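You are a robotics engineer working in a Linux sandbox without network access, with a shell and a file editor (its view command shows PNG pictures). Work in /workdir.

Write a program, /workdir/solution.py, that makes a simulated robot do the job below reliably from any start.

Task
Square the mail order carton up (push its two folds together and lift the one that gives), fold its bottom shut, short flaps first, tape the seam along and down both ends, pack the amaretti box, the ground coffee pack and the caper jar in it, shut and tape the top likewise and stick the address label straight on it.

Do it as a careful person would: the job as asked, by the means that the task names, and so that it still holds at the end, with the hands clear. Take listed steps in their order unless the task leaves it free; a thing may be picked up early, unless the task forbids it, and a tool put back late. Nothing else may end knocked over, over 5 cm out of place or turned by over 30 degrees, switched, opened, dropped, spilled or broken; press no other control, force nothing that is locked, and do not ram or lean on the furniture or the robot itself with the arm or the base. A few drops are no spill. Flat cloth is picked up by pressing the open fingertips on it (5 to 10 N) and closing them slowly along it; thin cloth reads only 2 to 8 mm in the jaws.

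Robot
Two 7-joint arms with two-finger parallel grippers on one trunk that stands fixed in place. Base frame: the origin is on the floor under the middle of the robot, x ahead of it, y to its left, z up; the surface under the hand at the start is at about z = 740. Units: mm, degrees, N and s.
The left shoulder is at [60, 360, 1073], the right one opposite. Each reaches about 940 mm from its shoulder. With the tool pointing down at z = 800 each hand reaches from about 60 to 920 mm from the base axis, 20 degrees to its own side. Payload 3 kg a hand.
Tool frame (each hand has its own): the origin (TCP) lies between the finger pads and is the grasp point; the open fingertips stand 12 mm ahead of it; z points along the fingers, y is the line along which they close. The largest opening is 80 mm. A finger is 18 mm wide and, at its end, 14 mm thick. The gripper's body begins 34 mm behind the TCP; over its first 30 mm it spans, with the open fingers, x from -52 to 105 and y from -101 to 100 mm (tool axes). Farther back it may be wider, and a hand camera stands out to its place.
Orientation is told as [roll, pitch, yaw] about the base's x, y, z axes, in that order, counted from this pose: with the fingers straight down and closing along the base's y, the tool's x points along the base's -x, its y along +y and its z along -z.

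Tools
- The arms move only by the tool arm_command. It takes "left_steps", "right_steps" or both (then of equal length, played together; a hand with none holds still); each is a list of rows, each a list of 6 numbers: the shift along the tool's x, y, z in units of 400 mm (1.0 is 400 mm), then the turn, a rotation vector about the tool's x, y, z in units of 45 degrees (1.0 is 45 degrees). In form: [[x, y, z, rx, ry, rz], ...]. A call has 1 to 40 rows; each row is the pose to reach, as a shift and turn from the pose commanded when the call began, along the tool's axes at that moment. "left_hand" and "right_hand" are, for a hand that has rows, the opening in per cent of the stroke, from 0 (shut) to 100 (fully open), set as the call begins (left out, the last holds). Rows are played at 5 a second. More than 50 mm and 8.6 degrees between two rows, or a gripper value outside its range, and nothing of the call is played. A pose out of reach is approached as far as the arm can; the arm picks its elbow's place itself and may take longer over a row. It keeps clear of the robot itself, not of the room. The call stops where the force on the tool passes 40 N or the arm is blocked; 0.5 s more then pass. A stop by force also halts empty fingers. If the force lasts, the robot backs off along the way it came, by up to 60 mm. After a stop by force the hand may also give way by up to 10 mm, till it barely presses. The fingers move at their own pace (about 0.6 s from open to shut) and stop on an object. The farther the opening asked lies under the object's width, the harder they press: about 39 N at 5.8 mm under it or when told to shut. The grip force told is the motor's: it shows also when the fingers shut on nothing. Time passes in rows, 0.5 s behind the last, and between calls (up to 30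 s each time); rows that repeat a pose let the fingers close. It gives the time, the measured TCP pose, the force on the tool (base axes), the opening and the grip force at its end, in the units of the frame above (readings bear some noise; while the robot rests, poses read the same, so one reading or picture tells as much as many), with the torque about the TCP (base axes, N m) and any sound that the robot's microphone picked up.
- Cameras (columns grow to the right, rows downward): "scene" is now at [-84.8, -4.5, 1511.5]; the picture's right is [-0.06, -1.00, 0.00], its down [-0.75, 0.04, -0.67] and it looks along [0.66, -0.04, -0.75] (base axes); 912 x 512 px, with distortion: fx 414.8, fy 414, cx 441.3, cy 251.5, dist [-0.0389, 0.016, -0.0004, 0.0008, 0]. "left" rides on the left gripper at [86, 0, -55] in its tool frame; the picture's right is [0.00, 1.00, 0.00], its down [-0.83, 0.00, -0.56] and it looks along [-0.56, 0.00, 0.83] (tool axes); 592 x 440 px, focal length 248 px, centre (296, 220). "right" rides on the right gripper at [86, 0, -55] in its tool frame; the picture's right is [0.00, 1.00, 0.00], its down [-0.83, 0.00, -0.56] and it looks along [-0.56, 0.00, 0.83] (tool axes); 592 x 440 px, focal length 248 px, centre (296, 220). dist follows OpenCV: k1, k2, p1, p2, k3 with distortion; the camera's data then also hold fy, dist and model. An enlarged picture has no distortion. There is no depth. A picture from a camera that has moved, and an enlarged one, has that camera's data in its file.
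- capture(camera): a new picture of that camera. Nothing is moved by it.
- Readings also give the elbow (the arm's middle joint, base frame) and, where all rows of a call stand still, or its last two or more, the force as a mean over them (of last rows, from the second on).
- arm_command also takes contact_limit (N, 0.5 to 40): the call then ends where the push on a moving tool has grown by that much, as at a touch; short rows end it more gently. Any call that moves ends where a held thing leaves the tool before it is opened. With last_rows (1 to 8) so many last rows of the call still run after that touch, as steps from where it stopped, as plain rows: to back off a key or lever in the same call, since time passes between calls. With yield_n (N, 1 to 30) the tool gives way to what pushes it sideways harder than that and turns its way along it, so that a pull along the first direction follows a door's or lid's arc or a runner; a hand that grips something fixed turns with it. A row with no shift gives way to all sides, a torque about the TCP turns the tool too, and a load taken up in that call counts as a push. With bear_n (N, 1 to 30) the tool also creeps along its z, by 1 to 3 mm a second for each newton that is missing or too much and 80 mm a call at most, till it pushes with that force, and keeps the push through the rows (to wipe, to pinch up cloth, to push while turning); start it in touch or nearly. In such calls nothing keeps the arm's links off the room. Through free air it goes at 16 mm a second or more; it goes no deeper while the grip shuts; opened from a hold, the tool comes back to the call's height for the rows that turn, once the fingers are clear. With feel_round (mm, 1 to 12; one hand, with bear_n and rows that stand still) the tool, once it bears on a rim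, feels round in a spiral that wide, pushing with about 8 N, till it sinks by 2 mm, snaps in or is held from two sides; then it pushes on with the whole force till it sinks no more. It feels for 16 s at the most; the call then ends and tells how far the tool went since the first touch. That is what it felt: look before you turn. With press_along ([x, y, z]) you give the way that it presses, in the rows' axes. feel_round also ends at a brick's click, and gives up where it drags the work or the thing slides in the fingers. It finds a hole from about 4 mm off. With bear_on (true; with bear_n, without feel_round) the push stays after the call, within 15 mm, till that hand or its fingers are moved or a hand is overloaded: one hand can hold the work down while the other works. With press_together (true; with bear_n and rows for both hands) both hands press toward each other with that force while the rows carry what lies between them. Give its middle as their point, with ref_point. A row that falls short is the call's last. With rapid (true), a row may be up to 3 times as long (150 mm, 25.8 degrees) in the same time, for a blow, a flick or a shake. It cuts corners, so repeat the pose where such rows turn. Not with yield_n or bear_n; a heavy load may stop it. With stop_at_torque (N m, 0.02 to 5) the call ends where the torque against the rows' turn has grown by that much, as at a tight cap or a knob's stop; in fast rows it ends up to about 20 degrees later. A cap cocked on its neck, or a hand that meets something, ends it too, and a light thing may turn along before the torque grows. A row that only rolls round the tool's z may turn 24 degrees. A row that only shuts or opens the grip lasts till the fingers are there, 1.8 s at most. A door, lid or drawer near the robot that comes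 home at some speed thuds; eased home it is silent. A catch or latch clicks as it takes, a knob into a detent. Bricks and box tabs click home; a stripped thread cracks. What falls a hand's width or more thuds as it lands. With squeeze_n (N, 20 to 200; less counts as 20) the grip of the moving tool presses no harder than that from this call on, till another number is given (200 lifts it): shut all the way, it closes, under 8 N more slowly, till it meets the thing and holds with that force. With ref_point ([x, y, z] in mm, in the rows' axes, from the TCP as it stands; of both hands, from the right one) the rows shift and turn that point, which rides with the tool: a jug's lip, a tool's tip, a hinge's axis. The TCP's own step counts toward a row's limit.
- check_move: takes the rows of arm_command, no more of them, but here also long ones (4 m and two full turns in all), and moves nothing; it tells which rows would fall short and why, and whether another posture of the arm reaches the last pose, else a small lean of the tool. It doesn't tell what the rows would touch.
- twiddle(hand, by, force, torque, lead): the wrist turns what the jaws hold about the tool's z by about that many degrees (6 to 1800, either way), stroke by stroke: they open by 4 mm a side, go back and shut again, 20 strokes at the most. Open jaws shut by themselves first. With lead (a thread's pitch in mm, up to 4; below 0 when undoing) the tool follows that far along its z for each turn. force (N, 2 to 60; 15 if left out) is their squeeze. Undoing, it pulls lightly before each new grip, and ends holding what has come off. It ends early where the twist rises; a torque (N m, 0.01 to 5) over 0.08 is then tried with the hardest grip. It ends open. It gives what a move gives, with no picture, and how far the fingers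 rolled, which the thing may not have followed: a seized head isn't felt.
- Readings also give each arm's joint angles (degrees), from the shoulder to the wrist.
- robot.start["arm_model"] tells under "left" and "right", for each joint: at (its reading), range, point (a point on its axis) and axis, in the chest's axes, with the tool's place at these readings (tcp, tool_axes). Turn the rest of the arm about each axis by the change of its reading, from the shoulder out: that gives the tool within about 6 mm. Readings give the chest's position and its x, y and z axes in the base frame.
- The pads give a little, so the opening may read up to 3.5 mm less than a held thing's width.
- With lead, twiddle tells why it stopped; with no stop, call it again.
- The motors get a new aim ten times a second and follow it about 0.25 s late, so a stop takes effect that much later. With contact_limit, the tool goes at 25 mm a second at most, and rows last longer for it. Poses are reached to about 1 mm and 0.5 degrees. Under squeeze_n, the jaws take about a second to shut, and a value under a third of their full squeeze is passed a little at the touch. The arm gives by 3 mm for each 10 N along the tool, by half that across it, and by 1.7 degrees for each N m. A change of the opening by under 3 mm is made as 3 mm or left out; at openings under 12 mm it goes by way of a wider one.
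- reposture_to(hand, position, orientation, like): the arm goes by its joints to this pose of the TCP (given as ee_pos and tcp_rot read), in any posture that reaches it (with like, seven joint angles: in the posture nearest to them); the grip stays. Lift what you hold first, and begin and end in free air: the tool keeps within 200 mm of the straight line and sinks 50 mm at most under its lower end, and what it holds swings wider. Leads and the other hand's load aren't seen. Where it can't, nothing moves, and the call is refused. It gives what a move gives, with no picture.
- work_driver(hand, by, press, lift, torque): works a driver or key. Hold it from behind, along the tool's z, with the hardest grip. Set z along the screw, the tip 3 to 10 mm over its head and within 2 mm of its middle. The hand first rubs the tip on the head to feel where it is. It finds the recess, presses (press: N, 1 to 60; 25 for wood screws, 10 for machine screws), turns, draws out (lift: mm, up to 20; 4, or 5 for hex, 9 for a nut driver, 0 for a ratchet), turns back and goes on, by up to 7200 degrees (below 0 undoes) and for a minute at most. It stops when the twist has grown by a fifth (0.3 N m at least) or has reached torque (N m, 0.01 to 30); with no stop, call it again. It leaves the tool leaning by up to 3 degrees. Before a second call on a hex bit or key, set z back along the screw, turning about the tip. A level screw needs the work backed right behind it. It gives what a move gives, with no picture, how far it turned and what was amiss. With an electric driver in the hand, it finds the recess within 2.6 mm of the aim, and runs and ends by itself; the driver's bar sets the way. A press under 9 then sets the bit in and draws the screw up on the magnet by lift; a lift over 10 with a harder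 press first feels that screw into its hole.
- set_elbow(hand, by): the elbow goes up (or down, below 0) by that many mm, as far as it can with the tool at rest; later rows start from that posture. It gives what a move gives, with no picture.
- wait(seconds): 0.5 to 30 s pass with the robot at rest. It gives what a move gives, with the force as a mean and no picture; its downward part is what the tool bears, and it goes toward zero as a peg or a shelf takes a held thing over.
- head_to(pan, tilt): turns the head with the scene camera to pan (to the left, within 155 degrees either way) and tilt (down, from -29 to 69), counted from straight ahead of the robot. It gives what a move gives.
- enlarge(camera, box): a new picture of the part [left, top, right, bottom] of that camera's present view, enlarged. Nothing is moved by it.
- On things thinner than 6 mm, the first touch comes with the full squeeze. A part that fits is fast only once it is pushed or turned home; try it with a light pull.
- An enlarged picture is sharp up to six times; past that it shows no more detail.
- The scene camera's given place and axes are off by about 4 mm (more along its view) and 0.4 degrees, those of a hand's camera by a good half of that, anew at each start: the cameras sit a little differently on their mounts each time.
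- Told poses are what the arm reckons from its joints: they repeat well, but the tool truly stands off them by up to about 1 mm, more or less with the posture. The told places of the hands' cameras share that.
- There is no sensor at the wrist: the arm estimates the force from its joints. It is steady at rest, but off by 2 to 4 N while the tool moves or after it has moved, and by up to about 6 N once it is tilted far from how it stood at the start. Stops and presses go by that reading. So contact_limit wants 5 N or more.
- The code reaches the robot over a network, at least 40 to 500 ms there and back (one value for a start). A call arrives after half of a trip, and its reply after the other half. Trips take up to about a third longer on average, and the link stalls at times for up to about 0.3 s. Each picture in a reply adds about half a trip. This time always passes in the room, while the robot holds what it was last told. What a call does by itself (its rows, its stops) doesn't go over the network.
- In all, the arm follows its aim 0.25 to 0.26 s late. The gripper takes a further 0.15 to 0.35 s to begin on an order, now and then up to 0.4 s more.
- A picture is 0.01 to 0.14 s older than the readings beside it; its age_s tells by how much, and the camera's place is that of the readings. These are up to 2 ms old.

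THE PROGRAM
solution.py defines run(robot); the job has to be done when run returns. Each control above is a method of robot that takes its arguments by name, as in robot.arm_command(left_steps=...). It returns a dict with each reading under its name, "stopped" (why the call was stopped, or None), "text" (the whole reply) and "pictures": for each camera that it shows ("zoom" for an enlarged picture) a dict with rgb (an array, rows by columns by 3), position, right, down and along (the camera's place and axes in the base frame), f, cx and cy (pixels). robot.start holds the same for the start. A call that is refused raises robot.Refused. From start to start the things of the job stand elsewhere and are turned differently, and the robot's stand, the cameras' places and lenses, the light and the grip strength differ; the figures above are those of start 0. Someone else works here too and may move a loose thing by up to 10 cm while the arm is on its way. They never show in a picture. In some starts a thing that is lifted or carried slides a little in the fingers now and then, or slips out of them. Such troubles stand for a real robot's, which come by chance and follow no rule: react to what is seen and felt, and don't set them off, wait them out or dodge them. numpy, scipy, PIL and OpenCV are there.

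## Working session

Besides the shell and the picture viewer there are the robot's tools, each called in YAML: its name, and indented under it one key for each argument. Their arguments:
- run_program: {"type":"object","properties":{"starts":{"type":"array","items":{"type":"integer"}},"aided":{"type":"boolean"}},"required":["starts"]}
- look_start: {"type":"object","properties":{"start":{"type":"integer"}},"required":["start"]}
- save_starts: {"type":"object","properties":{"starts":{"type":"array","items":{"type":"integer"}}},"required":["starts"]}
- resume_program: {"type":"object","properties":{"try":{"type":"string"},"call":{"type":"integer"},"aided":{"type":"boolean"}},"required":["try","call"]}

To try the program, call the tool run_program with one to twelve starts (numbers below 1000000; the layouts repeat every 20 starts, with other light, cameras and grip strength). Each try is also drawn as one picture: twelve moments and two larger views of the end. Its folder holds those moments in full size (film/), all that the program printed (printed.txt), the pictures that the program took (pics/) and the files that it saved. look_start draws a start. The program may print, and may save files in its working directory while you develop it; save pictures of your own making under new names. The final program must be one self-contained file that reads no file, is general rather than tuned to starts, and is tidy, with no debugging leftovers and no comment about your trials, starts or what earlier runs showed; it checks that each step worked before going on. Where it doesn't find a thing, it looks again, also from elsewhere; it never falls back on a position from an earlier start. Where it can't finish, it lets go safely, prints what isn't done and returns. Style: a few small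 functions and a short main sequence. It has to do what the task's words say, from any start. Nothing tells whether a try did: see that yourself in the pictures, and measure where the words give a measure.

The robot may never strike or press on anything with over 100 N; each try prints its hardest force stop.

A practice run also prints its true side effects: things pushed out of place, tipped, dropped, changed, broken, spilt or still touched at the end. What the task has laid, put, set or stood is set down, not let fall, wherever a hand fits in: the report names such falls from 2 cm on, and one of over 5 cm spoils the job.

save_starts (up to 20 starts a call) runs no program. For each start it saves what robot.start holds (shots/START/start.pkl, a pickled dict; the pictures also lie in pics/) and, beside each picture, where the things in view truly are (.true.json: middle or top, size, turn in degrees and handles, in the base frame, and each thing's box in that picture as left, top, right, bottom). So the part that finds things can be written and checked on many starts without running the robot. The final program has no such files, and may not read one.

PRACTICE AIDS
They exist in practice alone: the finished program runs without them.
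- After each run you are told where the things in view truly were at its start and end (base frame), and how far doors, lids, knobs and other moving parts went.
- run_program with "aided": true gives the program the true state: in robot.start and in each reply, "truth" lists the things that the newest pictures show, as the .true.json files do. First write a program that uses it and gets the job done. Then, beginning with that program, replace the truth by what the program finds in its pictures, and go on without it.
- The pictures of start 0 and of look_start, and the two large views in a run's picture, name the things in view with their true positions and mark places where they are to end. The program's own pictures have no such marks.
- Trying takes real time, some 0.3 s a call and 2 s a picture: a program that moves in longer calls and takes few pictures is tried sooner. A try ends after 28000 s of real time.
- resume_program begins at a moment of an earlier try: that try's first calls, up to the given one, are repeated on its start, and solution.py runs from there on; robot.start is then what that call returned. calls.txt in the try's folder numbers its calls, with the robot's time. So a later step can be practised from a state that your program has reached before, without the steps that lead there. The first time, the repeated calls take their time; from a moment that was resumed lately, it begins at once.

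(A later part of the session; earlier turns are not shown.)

```bash
cd /workdir; wc -l src/*.py; cat src/a_geometry.py src/b_vision.py
```

```text
  174 src/a_geometry.py
  208 src/b_vision.py
  134 src/c_motion.py
  231 src/d_plan.py
  798 src/e_steps.py
   29 src/f_main.py
 1574 total
"""Sets up a mail order carton, packs it, tapes it and labels it. Lengths are in mm, angles in degrees."""
from contextlib import contextmanager, suppress
from dataclasses import dataclass

import cv2
import numpy as np
from scipy.spatial.transform import Rotation

X, Y, Z = np.eye(3)
LEFT, RIGHT = "left", "right"
SIDE = {LEFT: 1, RIGHT: -1}
DOWN = np.diag([-1.0, 1.0, -1.0])  # tool axes with the fingers down, closing along y
TABLE = 740
TIP = 12  # from the TCP to the fingertips

# The carton: half its length and width between the creases, its walls' and flaps' height.
LENGTH, WIDTH, WALL, FLAP = 112, 76.5, 112, 75
GOODS = {  # colour, size, and the opening to ask for a grip that leaves no dent
    "amaretti box": ("red", (100, 52, 50), 47.5),
    "ground coffee pack": ("green", (90, 48, 45), 41),
    "caper jar": ("gold", (52, 52, 60), 34),
}


class Trouble(Exception):
    """A step did not go as it should."""


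class OutOfReach(Trouble):
    """An arm fell short of its aim."""


class GivenUp(Exception):
    """A step went wrong time and again."""


def require(condition, complaint):
    if not condition:
        raise Trouble(complaint)


# ---------------------------------------------------------------- geometry

def sin(angle):
    return np.sin(np.radians(angle))


def cos(angle):
    return np.cos(np.radians(angle))


def wrap(angle, period=360, around=0):
    return (angle - around + period / 2) % period - period / 2 + around


def turn(axis, angle):
    return Rotation.from_rotvec(np.multiply(axis, angle), degrees=True).as_matrix()


def rotvec(matrix):
    return Rotation.from_matrix(matrix).as_rotvec(degrees=True)


def distance(a, b):
    return np.linalg.norm(np.subtract(a, b), axis=-1)


@dataclass(frozen=True)
class Place:
    """A point of the table and a heading; its own coordinates are along, across (to the left) and up."""
    x: float
    y: float
    yaw: float = 0.0

    @property
    def xy(self):
        return np.array([self.x, self.y])

    @property
    def axes(self):
        c, s = cos(self.yaw), sin(self.yaw)
        return np.array([[c, -s, 0], [s, c, 0], [0, 0, 1]])

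    def world(self, points):
        return np.asarray(points) @ self.axes.T + (self.x, self.y, TABLE)

    def local(self, points):
        return (np.asarray(points) - (self.x, self.y, TABLE)) @ self.axes

    def moved(self, along=0, across=0, yaw=0):
        return Place(*self.world((along, across, 0))[:2], self.yaw + yaw)

    def pose(self, along, across, up, yaw=0, roll=0, pitch=0):
        """The tool pose here: fingers down, turned by yaw, then leaned about this place's own axes."""
        return self.world((along, across, up)), self.axes @ turn(Y, pitch) @ turn(X, roll) @ turn(Z, yaw) @ DOWN


def between(a, b, count):
    return [Place(*values) for values in np.linspace((a.x, a.y, a.yaw), (b.x, b.y, b.yaw), count)]


def offset(pose, shift=(0, 0, 0), tool=(0, 0, 0)):
    """The pose shifted along the base's axes and along its own."""
    return pose[0] + shift + pose[1] @ tool, pose[1]


def block(along, across, up):
    """The points of a lattice; with two values each, the corners of a block."""
    return np.array([(a, b, c) for a in along for b in across for c in up], float)


def disc(radius, up, along=0, across=0):
    return np.array([(along + radius * cos(a), across + radius * sin(a), z) for a in range(0, 360, 15) for z in up])


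def patch(along, across):
    """Points spread over a rectangle."""
    return block(*(np.linspace(a, b, int((b - a) / 12) + 2) for a, b in (along, across)), [0])


def gap(points, place, along, across):
    """How far the nearest of the points lies outside a rectangle of that place (below 0: inside)."""
    low, high = np.transpose([along, across])
    out = np.abs(place.local(points)[:, :2] - (low + high) / 2) - (high - low) / 2
    return (np.linalg.norm(np.maximum(out, 0), axis=1) + np.minimum(out.max(axis=1), 0)).min()


# ---------------------------------------------------------------- shapes, each a list of convex parts

def carton_shape(shear, short=0, long=0, upright=False):
    """The standing carton, its upper flaps folded in by these angles; upright: on its shut bottom."""
    base, lower = (2, 90) if upright else (FLAP, 0)
    slant = np.array([cos(shear), sin(shear), 0])
    parts = []
    for side in (1, -1):
        end = side * (LENGTH - 2) * X, (WIDTH - 4) * slant, side * np.cross(slant, Z), short, 4
        flank = side * WIDTH * slant, (LENGTH - 3.5) * X, side * Y, long, 0
        for middle, half, out, upper, sunk in (end, flank):
            corners = middle + block((-1, 1), (-1.7, 1.7), [0]) @ (half, out, Z)
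            sheets = [(base + sunk, FLAP * (-cos(lower) * Z - sin(lower) * out)),
                      (base, WALL * Z),
                      (base + WALL - sunk, FLAP * (cos(upper) * Z - sin(upper) * out))]
            parts += [np.r_[corners, corners + extent] + level * Z for level, extent in sheets]
    return parts


def lying_shape(shear):
    """The carton on its front wall; the bottom flaps point across, the left fold lies ahead."""
    rest = np.array([0, -FLAP - WALL / 2, WIDTH * sin(shear) + 3.5])
    return [part @ turn(X, 90) + rest for part in carton_shape(shear)]


def middle_height(tip):
    """Of the carton with its bottom shut, tipped so far from bottom up."""
    return 94.7 * abs(cos(tip)) + 114 * abs(sin(tip))


def tipped_shape(tip):
    tip = 90 * round(tip / 90)
    return [(part - middle_height(0) * Z) @ turn(Y, -tip) + middle_height(tip) * Z for part in carton_shape(90, 90, 90)]


def good_shape(name):
    length, width, height = GOODS[name][1]
    if name == "caper jar":
        return [disc(19.5, (height - 9, height))]  # its lid
    return [block((-length / 2, length / 2), (-width / 2, width / 2), (0, height))]


def label_shape(up):
    return [block((-57, 57), (-38, 38), [up])]


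GUN_SHAPE = [disc(35, [56], 36.5, 10), block((-153, -22), (-27.5, -7.5), (9, 37))]  # its red hub and handle


# ---------------------------------------------------------------- vision

# A colour is a list of blocks in log(red/green), log(blue/green), log(brightness) and the first two's sum,
# each counted from the table's grey. Red and green have paler blocks for where a lamp glares on them.
ANY = (-9, 9)
CARD, TAPE = ((0.08, 0.3), (-0.52, -0.15), ANY, (-9, 0.015)), ((0.27, 0.7), (-9, -0.52), ANY, ANY)
SHADED_CARD = (0.08, 0.22), (-0.2, -0.06), (-0.7, 9), (-9, 0.06)
COLOURS = {
    "card": [CARD],
    "tape": [TAPE],
    "carton": [CARD, SHADED_CARD, TAPE],
    "red": [((0.9, 9), ANY, ANY, ANY), ((0.55, 9), (-0.45, 9), ANY, ANY), ((0.2, 9), (-0.07, 9), (0, 9), ANY)],
    "green": [((-9, -0.13), (-0.6, 0.1), ANY, ANY), ((-9, -0.05), (-0.2, 0.06), (0.3, 0.72), ANY)],
    "gold": [((0.08, 0.36), (-9, -0.52), ANY, ANY)],
    "white": [((-0.12, 0.12), (-0.2, 0.15), (0.72, 9), ANY)],
    "table": [((-0.08, 0.08), (-0.1, 0.1), (-0.7, 0.6), ANY)],
}
FINGER_ROW = 280  # in a hand's picture, the fingers show below this row


class Picture:
    """A camera's picture with its colour cast taken out."""

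    def __init__(self, data, on_hand):
        self.origin = np.array(data["position"], float)
        self.axes = np.array([data["right"], data["down"], data["along"]], float)
        self.lens = np.array([[data["f"], 0, data["cx"]], [0, data.get("fy") or data["f"], data["cy"]], [0, 0, 1]])
        rgb = np.ascontiguousarray(data["rgb"][:, :, :3])
        if data.get("dist") is not None:
            rgb = cv2.undistort(rgb, self.lens, np.array(data["dist"], float))
        red, green, blue = np.moveaxis(np.log(cv2.GaussianBlur(rgb.astype(np.float32), (0, 0), 0.8) + 4), 2, 0)
        tones = np.dstack([red - green, blue - green, green, red + blue - 2 * green])
        samples = tones[::4, ::4].reshape(-1, 4)
        samples = samples[(samples[:, 2] > 3.3) & (samples[:, 2] < 4.8)]
        grey = np.array([0.05, -0.05, 4.2, 0])
        for radius in (0.2, 0.12, 0.08, 0.05):
            near = samples[distance(samples[:, :2], grey[:2]) < radius]
            grey = np.median(near, axis=0) if len(near) else grey
        self.tones = tones - grey
        self.tones[rgb.min(axis=2) > 215] *= 0, 0, 1, 0  # what is overexposed is white
        self.open = np.ones(green.shape, bool)
        self.open[FINGER_ROW:] = not on_hand
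        self.print_size = 7 if on_hand else 3

    def mask(self, colour):
        bounds = np.array(COLOURS[colour], float).swapaxes(1, 2)
        return np.any([cv2.inRange(self.tones, low.copy(), high.copy()) for low, high in bounds], axis=0)

    def carton_mask(self, has_bottom):
        """Card and tape, with all that they enclose if it has a bottom, else without the shaded table inside."""
        mask = self.mask("carton").astype(np.uint8)
        if not has_bottom:
            return (mask > 0) & (self.tones[:, :, 2] > -0.7)
        outlines = cv2.findContours(cv2.medianBlur(mask, 3), cv2.RETR_EXTERNAL, cv2.CHAIN_APPROX_SIMPLE)[0]
        return cv2.drawContours(mask, outlines, -1, 1, cv2.FILLED) > 0

    def pixels(self, points):
        seen = (points - self.origin) @ self.axes.T @ self.lens.T
        return seen[:, :2] / np.maximum(seen[:, 2:], 20)

    def tones_at(self, points):
        return cv2.remap(self.tones, self.pixels(points).astype(np.float32)[None], None, cv2.INTER_NEAREST)[0]

    def shows(self, colour, points):
        """Tells for each of these points whether the picture has the colour there."""
        pixels = self.pixels(points).astype(np.float32)[None]
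        return cv2.remap(self.mask(colour).astype(np.uint8), pixels, None, cv2.INTER_NEAREST)[0] > 0

    def points(self, pixels, up):
        """Where these pixels lie, if that is so high over the table."""
        rays = np.c_[pixels, np.ones(len(pixels))] @ np.linalg.inv(self.lens).T @ self.axes
        return self.origin + rays * ((TABLE + up - self.origin[2]) / np.minimum(rays[:, 2:], -0.05))

    def draw(self, parts, place):
        canvas = np.zeros(self.open.shape, np.uint8)
        for part in parts:
            corners = np.round(self.pixels(place.world(part)) * 16).astype(np.int32)
            cv2.fillConvexPoly(canvas, cv2.convexHull(corners), 1, shift=4)
        return canvas

    def blobs(self, colour):
        """The convex outlines of the patches of a colour, largest first. Pale print counts with a patch."""
        mask = self.mask(colour).astype(np.uint8)
        if colour in ("red", "green"):
            reach = np.ones((self.print_size,) * 2)
            mask |= cv2.dilate(cv2.medianBlur(mask, 3), reach) & (self.tones[:, :, 2] > 0.6) & ~self.mask("card")
            mask = cv2.morphologyEx(mask, cv2.MORPH_CLOSE, reach)
        mask = cv2.medianBlur(mask, 7 if colour == "card" else 3)
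        outlines = cv2.findContours(mask, cv2.RETR_EXTERNAL, cv2.CHAIN_APPROX_NONE)[0]
        return sorted((cv2.convexHull(o)[:, 0] for o in outlines if len(o) > 12), key=cv2.contourArea, reverse=True)

    def footprint(self, outline, up):
        """The place, length and width of the least rectangle round an outline at that height."""
        (x, y), (length, width), yaw = cv2.minAreaRect(self.points(outline, up)[:, :2].astype(np.float32))
        if width > length:
            length, width, yaw = width, length, yaw + 90
        return Place(x, y, wrap(yaw, 180)), length, width

    def filled(self, outlines):
        canvas = np.zeros(self.open.shape, np.uint8)
        for outline in outlines:
            cv2.fillConvexPoly(canvas, outline, 1)
        return canvas > 0

    def fit(self, mask, shape, place, angles=(), step=8.0):
        """Shifts, turns and folds shape(*angles) till it covers the mask best. Gives place, angles and the match."""
        gain = cv2.GaussianBlur(np.where(mask, 1, -1).astype(np.float32), (0, 0), 1.5) * self.open

        def drawn(values):
            return self.draw(shape(*values[3:]), Place(*values[:3]))

        def score(values):
            return gain[drawn(values) > 0].sum()

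        values = np.array([place.x, place.y, place.yaw, *angles], float)
        best = score(values)
        moves = np.diag([1, 1] + [0.6] * (len(values) - 2))
        while step > 0.2:
            before = best
            for move in (*moves, *-moves):
                while (trial := score(values + step * move)) > best:
                    values, best = values + step * move, trial
            step = step if best > before else step / 2
        inside = drawn(values)
        near = (cv2.dilate(inside, np.ones((15, 15))) > 0) & self.open
        match = (mask & (inside > 0))[near].sum() / max((mask | (inside > 0))[near].sum(), 1)
        return Place(*values[:3]), values[3:], match


def find_block(picture, colour, parts, wanted):
    """The place of a one-coloured convex thing, among the patches that wanted(place) accepts; or None."""
    found = []
    low, high = parts[0].min(axis=0), parts[0].max(axis=0)
    for outline in picture.blobs(colour):
        place, length, width = picture.footprint(outline, (low[2] + high[2]) / 2)
        if wanted(place) and 0.7 < length / (high - low)[0] < 1.9 and 0.7 < width / (high - low)[1] < 2.6:
            mask = picture.filled([outline])
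            found += [picture.fit(mask, lambda: parts, place.moved(yaw=yaw)) for yaw in (0, 60, -60)]
    place, _, match = max(found, key=lambda fit: fit[2], default=(None, None, 0))
    return Place(place.x, place.y, wrap(place.yaw, 180)) if match > 0.72 else None


def find_good(picture, name, wanted):
    return find_block(picture, GOODS[name][0], good_shape(name), wanted)


def find_label(picture, wanted, up=75):
    return find_block(picture, "white", label_shape(up), wanted)


def shows_handle(picture, gun):
    return picture.shows("red", gun.world(patch((-130, -90), (-20, -12)) + 33 * Z)).mean() > 0.5


def find_gun(picture, wanted):
    found = []
    outlines = [o for o in picture.blobs("red") if wanted(picture.footprint(o, 30)[0])]
    for outline in outlines:
        hub, length, width = picture.footprint(outline, 56)
        if 42 < width and length < 95:
            for yaw in range(-180, 180, 30):
                guess = Place(hub.x, hub.y, yaw).moved(-37, -10)
                found.append(picture.fit(picture.filled(outlines), lambda: GUN_SHAPE, guess))
    place, _, match = max(found, key=lambda fit: fit[2], default=(None, None, 0))
    return Place(place.x, place.y, wrap(place.yaw)) if match > 0.72 and shows_handle(picture, place) else None


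def find_gun_handle(picture, wanted):
    """The middle of the handle, heading for the roll, on whichever side the gun lies."""
    for outline in picture.blobs("red"):
        handle, length, width = picture.footprint(outline, 32)
        if wanted(handle) and 105 < length < 175 and width < 60:
            ends = handle, handle.moved(yaw=180)
            shares = [picture.shows("tape", end.world(patch((70, 180), (-80, 80)) + 50 * Z)).mean() for end in ends]
            if max(shares) > 0.08:
                return ends[np.argmax(shares)]
    return None


def find_flat_carton(picture, wanted):
    for outline in picture.blobs("card"):
        place, length, width = picture.footprint(outline, 8)
        if wanted(place) and abs(length - 375) < 50 and abs(width - 262) < 50:
            place = Place(place.x, place.y, wrap(place.yaw, 180, 80))
            place, _, match = picture.fit(picture.mask("card"), lambda: lying_shape(2), place)
            if match > 0.8:
                return place
    return None


def find_table(picture):
    """The x of the table's front edge, the y of its left one, and points along the foot of the leaflet behind."""
    xs, ys = np.arange(200, 1200, 4), np.arange(-700, 700, 4)
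    pixels = picture.pixels(block(xs, ys, [TABLE])).astype(np.float32).reshape(len(xs), len(ys), 2)

    def plan(colour):
        mask = cv2.remap(picture.mask(colour).astype(np.uint8), pixels, None, cv2.INTER_NEAREST)
        return cv2.morphologyEx(mask, cv2.MORPH_OPEN, np.ones((5, 5)))

    _, patches, sizes, _ = cv2.connectedComponentsWithStats(plan("table"))
    top = patches == 1 + sizes[1:, cv2.CC_STAT_AREA].argmax()
    front = np.percentile(xs[top[:, top.any(axis=0)].argmax(axis=0)], 20) + 10
    left = np.median(ys[::-1][top[abs(xs - front - 200) < 150, ::-1].argmax(axis=1)]) - 10
    paper = plan("white") * (xs > front + 340)[:, None]
    paper[-1] = 1
    return front, left, np.c_[xs[paper.argmax(axis=0)], ys, np.full(len(ys), TABLE)][(ys < 0)][::4]
```

```bash
cd /workdir; cat src/c_motion.py src/d_plan.py
```

```text
# ---------------------------------------------------------------- motion

HOME = {LEFT: (np.array([450, 420, 1100]), DOWN), RIGHT: (np.array([450, -560, 1100]), DOWN)}
EASY_POSTURE = [0, -20, 0, 135, 0, 65, 10]  # joint angles with the elbow up
MID_YAW = {LEFT: -65, RIGHT: 55}  # the middle of each wrist's range


def coordinates(hand, pose):
    """A pose as position, lean and yaw; going straight between these keeps the wrist in its range."""
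    position, axes = pose
    hinge = np.cross(-Z, axes[:, 2])
    lean = hinge / max(np.linalg.norm(hinge), 1e-9) * np.degrees(np.arccos(np.clip(-axes[2, 2], -1, 1)))
    return np.r_[position, lean, wrap(rotvec(turn(lean, -1) @ axes @ DOWN)[2], 360, MID_YAW[hand])]


class Robot:
    """The robot's controls, in terms of tool poses (position, axes) in the base frame."""

    def __init__(self, controls):
        self.controls, self.state = controls, controls.start
        self.aim = {hand: self.pose(hand) for hand in SIDE}
        self.camera_error = {hand: np.zeros(3) for hand in SIDE}  # in tool axes

    def call(self, control, **arguments):
        try:
            self.state = {**self.state, **getattr(self.controls, control)(**arguments)}
        except self.controls.Refused as refusal:
            raise Trouble(f"{control} was refused: {refusal}") from refusal

    def read(self, hand, reading):
        return np.array(self.state[f"{hand}_{reading}"], float)

    def pose(self, hand):
        turned = Rotation.from_euler("xyz", self.read(hand, "tcp_rot"), degrees=True).as_matrix()
        return self.read(hand, "ee_pos"), turned @ DOWN

    def force(self, hand):
        self.call("wait", seconds=0.5)
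        return self.read(hand, "ft_force")

    def holds(self, hand):
        return self.read(hand, "finger_force") > 2 and self.read(hand, "opening") > 15

    def picture(self, camera):
        picture = Picture(self.controls.capture(camera=camera)["pictures"][camera], camera in SIDE)
        if camera in SIDE:
            picture.origin -= self.aim[camera][1] @ self.camera_error[camera]
        return picture

    def steps(self, hand, poses):
        position, axes = self.aim[hand]
        rows = [np.r_[(p - position) @ axes / 400, rotvec(axes.T @ a) / 45].tolist() for p, a in poses]
        return {hand + "_steps": rows}

    def reaches(self, hand, *poses):
        return "fall short" not in self.controls.check_move(**self.steps(hand, poses))["text"]

    def play(self, paths, step=45, grip=None, **options):
        """Takes the hands through their poses together, in rows of that step. Tells if a touch ended it."""
        legs = np.array([[coordinates(hand, pose) for pose in (self.aim[hand], *path)] for hand, path in paths.items()])
        rows = []
        for start, end in zip(legs.swapaxes(0, 1), legs.swapaxes(0, 1)[1:]):
            swing = distance(start[:, 3:6], end[:, 3:6]) + abs(start[:, 6] - end[:, 6])
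            count = max(distance(start[:, :3], end[:, :3]).max() / step, swing.max() / np.clip(step / 2, 3, 8), 0.5)
            rows += list(np.linspace(start, end, int(np.ceil(count)) + 1)[1:])
        if grip is not None:
            options.update({hand + "_hand": min(grip / 0.8, 100) for hand in paths})
        for first in range(0, len(rows), 40):
            for index, hand in enumerate(paths):
                poses = [(row[index, :3], turn(row[index, 3:6], 1) @ turn(Z, row[index, 6]) @ DOWN)
                         for row in rows[first:first + 40]]
                options.update(self.steps(hand, poses))
                self.aim[hand] = poses[-1]
            self.call("arm_command", **options)
            short = max(self.settle(hand) for hand in paths)
            if self.state["stopped"]:
                require("contact_limit" in options, f"the arm was stopped: {self.state['stopped']}")
                return True
            if short > 15 and "bear_n" not in options:
                raise OutOfReach("a pose is out of reach")
        return False

    def settle(self, hand):
        """Takes the reached pose for the aim where the arm fell short of it, and tells by how much."""
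        position, axes = self.pose(hand)
        shift, swing = distance(position, self.aim[hand][0]), np.linalg.norm(rotvec(axes.T @ self.aim[hand][1]))
        force, torque = (np.linalg.norm(self.read(hand, "ft_" + load)) for load in ("force", "torque"))
        if self.state["stopped"] or shift > 2.5 + 0.35 * force or swing > 2 + 2 * torque:
            self.aim[hand] = position, axes
            return shift + swing
        return 0

    def move(self, hand, *poses, **options):
        return self.play({hand: poses}, **options)

    def shift(self, hand, by, **options):
        return self.move(hand, offset(self.aim[hand], by), **options)

    def both(self, pose_of, *waypoints, **options):
        return self.play({hand: [pose_of(hand, *point) for point in waypoints] for hand in SIDE}, **options)

    def grip(self, opening, *hands, **options):
        """Sets the opening and tells the narrowest one reached."""
        self.play({hand: [self.aim[hand]] * 8 for hand in hands}, grip=opening, **options)
        return min(self.read(hand, "opening") for hand in hands)

    def rest(self, *hands):
        """Lifts the hands and takes them aside. An arm that falls short, or ends twisted, goes by its joints."""
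        lifted = {hand: offset(self.aim[hand], max(0, 1060 - self.aim[hand][0][2]) * Z) for hand in hands}
        with suppress(OutOfReach):
            self.play({hand: [lifted[hand], HOME[hand]] for hand in hands})
        for hand in hands:
            home, twist = HOME[hand][0], max(abs(self.read(hand, "joint angles")[[2, 4]]))
            if distance(self.aim[hand][0], home) > 10 or twist > 30:
                self.call("reposture_to", hand=hand, position=home.tolist(), orientation=[0, 0, 0], like=EASY_POSTURE)
                self.aim[hand] = self.pose(hand)

    def let_go(self):
        """Opens both hands a little, draws them back along their fingers and takes them aside."""
        for hand in SIDE:
            with suppress(Trouble):
                self.grip(self.read(hand, "opening") + 12, hand)
                self.move(hand, offset(self.aim[hand], 15 * Z, -45 * Z), step=10)
        for hand in SIDE:
            with suppress(Trouble):
                self.rest(hand)


def from_side(place, hand, along, out, up, lean):
    """The pose with the fingertips that far out on the hand's own side, spread lengthwise, leaning in from there."""
    side = SIDE[hand]
    return offset(place.pose(along, side * out, up, yaw=-90 * side, roll=-lean * side), tool=-TIP * Z)


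# ---------------------------------------------------------------- where things are, and where to work

SHOULDER = {LEFT: (60, 360), RIGHT: (60, -360)}
REACH = 775  # from the shoulder, with the fingers down
CARRY = 230  # the TCP's height over the table with goods in the hand


@dataclass
class Bench:
    """What is known of the table and the things on it."""
    front: float
    left: float
    leaflet: np.ndarray
    carton: Place
    gun: Place
    label: Place
    goods: dict
    spot: Place = None  # where the carton is turned over and packed
    taping: Place = None  # where it is taped
    stray_gun: Place = None  # where the gun lies since it slipped out of the hand
    upright: bool = False  # its bottom is no longer up

    @property
    def rim(self):
        """The height of the upper flaps' creases."""
        return WALL if self.upright else FLAP + WALL

    def carton_points(self):
        return self.carton.world(patch((-114, 114), (-78, 78)))

    def feeder_points(self):
        return self.label.world(np.r_[patch((-42, 85), (-60, 60)), patch((-57, -42), (-38, 38))])

    def gun_points(self):
        parts = disc(54, [0], 36, 10), patch((-153, -22), (-28, -6)), patch((90, 153), (-62, -15))
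        return self.gun.world(np.concatenate(parts))

    def low_points(self, without):
        """The feeder and the other goods."""
        others = [good_points(name, place) for name, place in self.goods.items() if name != without]
        return np.concatenate([self.feeder_points(), *others])


def good_points(name, place):
    length, width, _ = GOODS[name][1]
    if name == "caper jar":
        return place.world(disc(width / 2, [0]))
    return place.world(patch((-length / 2, length / 2), (-width / 2, width / 2)))


def spare_reach(hand, place, along=0, across=0):
    return REACH - distance(place.world((along, across, 0))[:2], SHOULDER[hand])


def within_reach(hand, place, up):
    """The place itself, or the nearest one that the hand can get over at that height."""
    way, limit = place.xy - SHOULDER[hand], np.sqrt((REACH - 56) ** 2 - (up - 100) ** 2) + 75
    return Place(*(SHOULDER[hand] + way * min(1, limit / np.linalg.norm(way))), place.yaw)


def search(finder, what, robot, hand, near, up):
    """Finds a thing with a hand's camera: from over where it should be, then from round about."""
    for along, across in ((0, 0), (-90, 0), (0, 110), (0, -110), (60, 0), (-190, 0)):
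        with suppress(OutOfReach):
            robot.move(hand, within_reach(hand, near.moved(along, across), up).pose(0, 0, up))
            if (found := finder(robot.picture(hand))) is not None:
                return found
    raise Trouble(f"the {what} is not to be seen")


def within(place, radius):
    return lambda other: distance(other.xy, place.xy) < radius


def sight_flat_carton(robot, near, yaw=0):
    def finder(picture):
        return find_flat_carton(picture, within(near, 200))
    return search(finder, "flat carton", robot, RIGHT, Place(near.x, near.y, yaw).moved(-10), 370)


def calibrate(robot, near):
    """Sights the flat carton from opposite sides: half the difference is the error of the right hand's camera."""
    first = sight_flat_carton(robot, near)
    second = sight_flat_carton(robot, first, yaw=180)
    error = np.r_[first.xy - second.xy, 0] / 2
    require(np.linalg.norm(error) < 10, "the flat carton has been moved")
    robot.camera_error[RIGHT] += error @ DOWN
    return Place(*(first.xy - error[:2]), first.yaw)


def sight_shape(robot, bench, shape, guesses, up):
    """Fits shape(*angles) to the carton from that high over it. Keeps its place and gives the angles."""
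    def finder(picture):
        mask = picture.carton_mask(bench.upright)
        fits = [picture.fit(mask, shape, bench.carton, angles, step=16) for angles in guesses]
        place, fitted, match = max(fits, key=lambda fit: fit[2])
        return (place, fitted) if match > 0.76 else None
    viewpoint = Place(*bench.carton.xy, wrap(bench.carton.yaw, 90)).moved(-55)
    bench.carton, fitted = search(finder, "carton", robot, RIGHT, viewpoint, up)
    return fitted


def sight_carton(robot, bench, shear=90, short=0, long=0):
    """Measures the standing carton, starting from these angles of its walls and upper flaps."""
    def shape(*angles):
        return carton_shape(*angles, bench.upright)
    return sight_shape(robot, bench, shape, [(shear, short, long)], bench.rim + 285)


def survey(robot):
    """Looks the table over with the head's camera, whose aim is checked by a hand's."""
    for pan, tilt in ((-10, 48), (-20, 42), (5, 42)):
        robot.rest(LEFT, RIGHT)
        robot.call("head_to", pan=pan, tilt=tilt)
        picture = robot.picture("scene")
        front, left, _ = find_table(picture)

        def on_table(place):
            return front < place.x < front + 620 and -1000 < place.y < left

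        rough = find_flat_carton(picture, on_table)
        if rough is None:
            continue
        carton = calibrate(robot, rough)
        rays = [place.world(8 * Z) - picture.origin for place in (rough, carton)]
        error = np.cross(*rays) / np.prod(np.linalg.norm(rays, axis=1))
        picture.axes = picture.axes @ Rotation.from_rotvec(error).as_matrix().T
        goods = {name: find_good(picture, name, lambda place: on_table(place) and place.y > carton.y) for name in GOODS}
        gun = find_gun(picture, lambda place: on_table(place) and place.y < carton.y)
        label = find_label(picture, on_table)
        if None not in (gun, label, *goods.values()):
            return Bench(*find_table(picture), carton, gun, label, goods)
    raise Trouble("not all the things of the job are to be seen")


def choose_stand(bench, room_for_work, yaws):
    """A place with room for the standing carton, for the hands at its short flaps and for the work to be done."""
    feeder, gun = bench.feeder_points(), bench.gun_points()

    def merit(place):
        room = min(room_for_work(place, feeder), place.x - bench.front - 90,
                   max(spare_reach(LEFT, place, 189) + 60, spare_reach(RIGHT, place, 189) + 40),
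                   gap(bench.leaflet, place, (-165, 165), (-120, 120)), gap(feeder, place, (0, 190), (-40, 40)),
                   gap(gun, place, (-100, 100), (-190, 190)))
        return min(room, 12) - 0.04 * distance(place.xy, (555, -170)) - 0.1 * place.yaw

    return max((Place(x, y, yaw) for x in range(505, 660, 5) for y in range(-260, -40, 5) for yaw in yaws), key=merit)


def room_to_pack(place, feeder):
    """Both hands have to get beside the carton, and the left one into it."""
    return min(spare_reach(LEFT, place, 53, 15), spare_reach(LEFT, place, 0, -43),
               gap(feeder, place, (-115, 115), (-185, 185)))


def room_to_tape(place, feeder):
    """The right wrist and the gun's handle have to keep their distance from the shoulder at either end."""
    near, far, handle = distance(place.world([(-390, -195, 0), (140, -195, 0), (-420, 0, 0)])[:, :2], SHOULDER[RIGHT])
    return min((near - 220) / 3, 760 - far, handle - 85, spare_reach(LEFT, place, -70),
               gap(feeder, place, (-115, 115), (-150, 150)), gap(feeder, place, (-90, -45), (0, 220)))


def opening_zones(start, flat):
    """The rectangles that the flat carton slides through, and that the hands need at its folds."""
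    slide = [(place, (-188, 188), (-134, 134)) for place in between(start, flat, 5)[1:]]
    hands = [(flat, sorted((side * 185, side * out)), (-half, half))
             for side in (1, -1) for out, half in ((245, 103), (322, 15))]
    return slide + hands


def choose_flat_place(bench, tolerance):
    """Where the flat carton has room to be opened and stood up; its own place if that is nearly as good."""
    start = bench.carton
    fixed = np.concatenate([bench.feeder_points(), bench.gun_points(), bench.leaflet])

    def merit(flat):
        wrist = flat.world((0, 376, 0))  # as the left hand takes the carton by its bottom flap
        reach = spare_reach(LEFT, flat, 205), spare_reach(LEFT, flat) + 55, spare_reach(LEFT, flat, 0, 111)
        room = min(min(reach) + 20, flat.x - bench.front - 80, wrist[0] - 155, 3 * (35 - abs(flat.yaw - 87)))
        if room > -10:
            room = min(room, *(gap(fixed, *zone) for zone in opening_zones(start, flat)))
        return min(room, 25) - 0.01 * distance(flat.xy, (570, -215)) - 0.1 * abs(flat.yaw - 90)

    places = (Place(x, y, yaw) for x in range(510, 680, 15) for y in range(-345, -60, 15) for yaw in range(60, 116, 5))
    best = max(places, key=merit)
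    return start if merit(start) > min(merit(best) - tolerance, 10) else best


def body_room(points, grasp):
    """The room that tall things at these points leave for the hand's body and its camera."""
    return min(gap(points, grasp, (-20, 20), (-101, 101)), gap(points, grasp, (-110, 54), (-16, 16)))


def grasp_room(bench, name, grasp, boxed):
    """The room for a hand at this grasp; boxed: with the open carton at its spot."""
    half = GOODS[name][1][1] / 2 + 33
    room = gap(bench.low_points(name), grasp, (-9, 9), (-half, half))
    return min(room, body_room(bench.spot.world(patch((-118, 118), (-143, 143))), grasp)) if boxed else room


def choose_grasp(bench, name, hand, boxed=False):
    """The best place for the hand over one of the goods, and the room it has."""
    place, is_round, boxed = bench.goods[name], name == "caper jar", boxed or bench.upright
    yaws = [yaw for yaw in place.yaw + np.arange(-360, 361, 15 if is_round else 180) if -200 < SIDE[hand] * yaw < 45]
    shifts = [0] if boxed or is_round else range(-36, 37, 6)
    best = max((Place(*place.moved(shift).xy, yaw) for shift in shifts for yaw in yaws),
               key=lambda grasp: min(grasp_room(bench, name, grasp, boxed), 15)
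               - 0.15 * distance(grasp.xy, place.xy) - 0.01 * abs(SIDE[hand] * grasp.yaw + 45))
    return best, grasp_room(bench, name, best, boxed)


def choose_hand(place):
    return LEFT if spare_reach(LEFT, place) > min(spare_reach(RIGHT, place), -5) else RIGHT


def choose_parking(bench, name, hand, zones):
    """A free place for one of the goods, out of these zones."""
    others = bench.low_points(name)

    def merit(place):
        own = good_points(name, place)
        room = min(spare_reach(LEFT, place) - 40, spare_reach(hand, place) + 15,
                   place.x - bench.front - 60, bench.left - place.y - 60,
                   grasp_room(bench, name, place, True), gap(others, place, (-70, 70), (-70, 70)),
                   gap(bench.leaflet, place, (-130, 130), (-130, 130)), *(gap(own, *zone) for zone in zones))
        return min(room, 25) - 0.02 * distance(place.xy, bench.goods[name].xy)

    places = (Place(x, y, yaw) for x in range(400, 800, 30) for y in range(40, 420, 30) for yaw in (0, -90))
    return max(places, key=merit)
```

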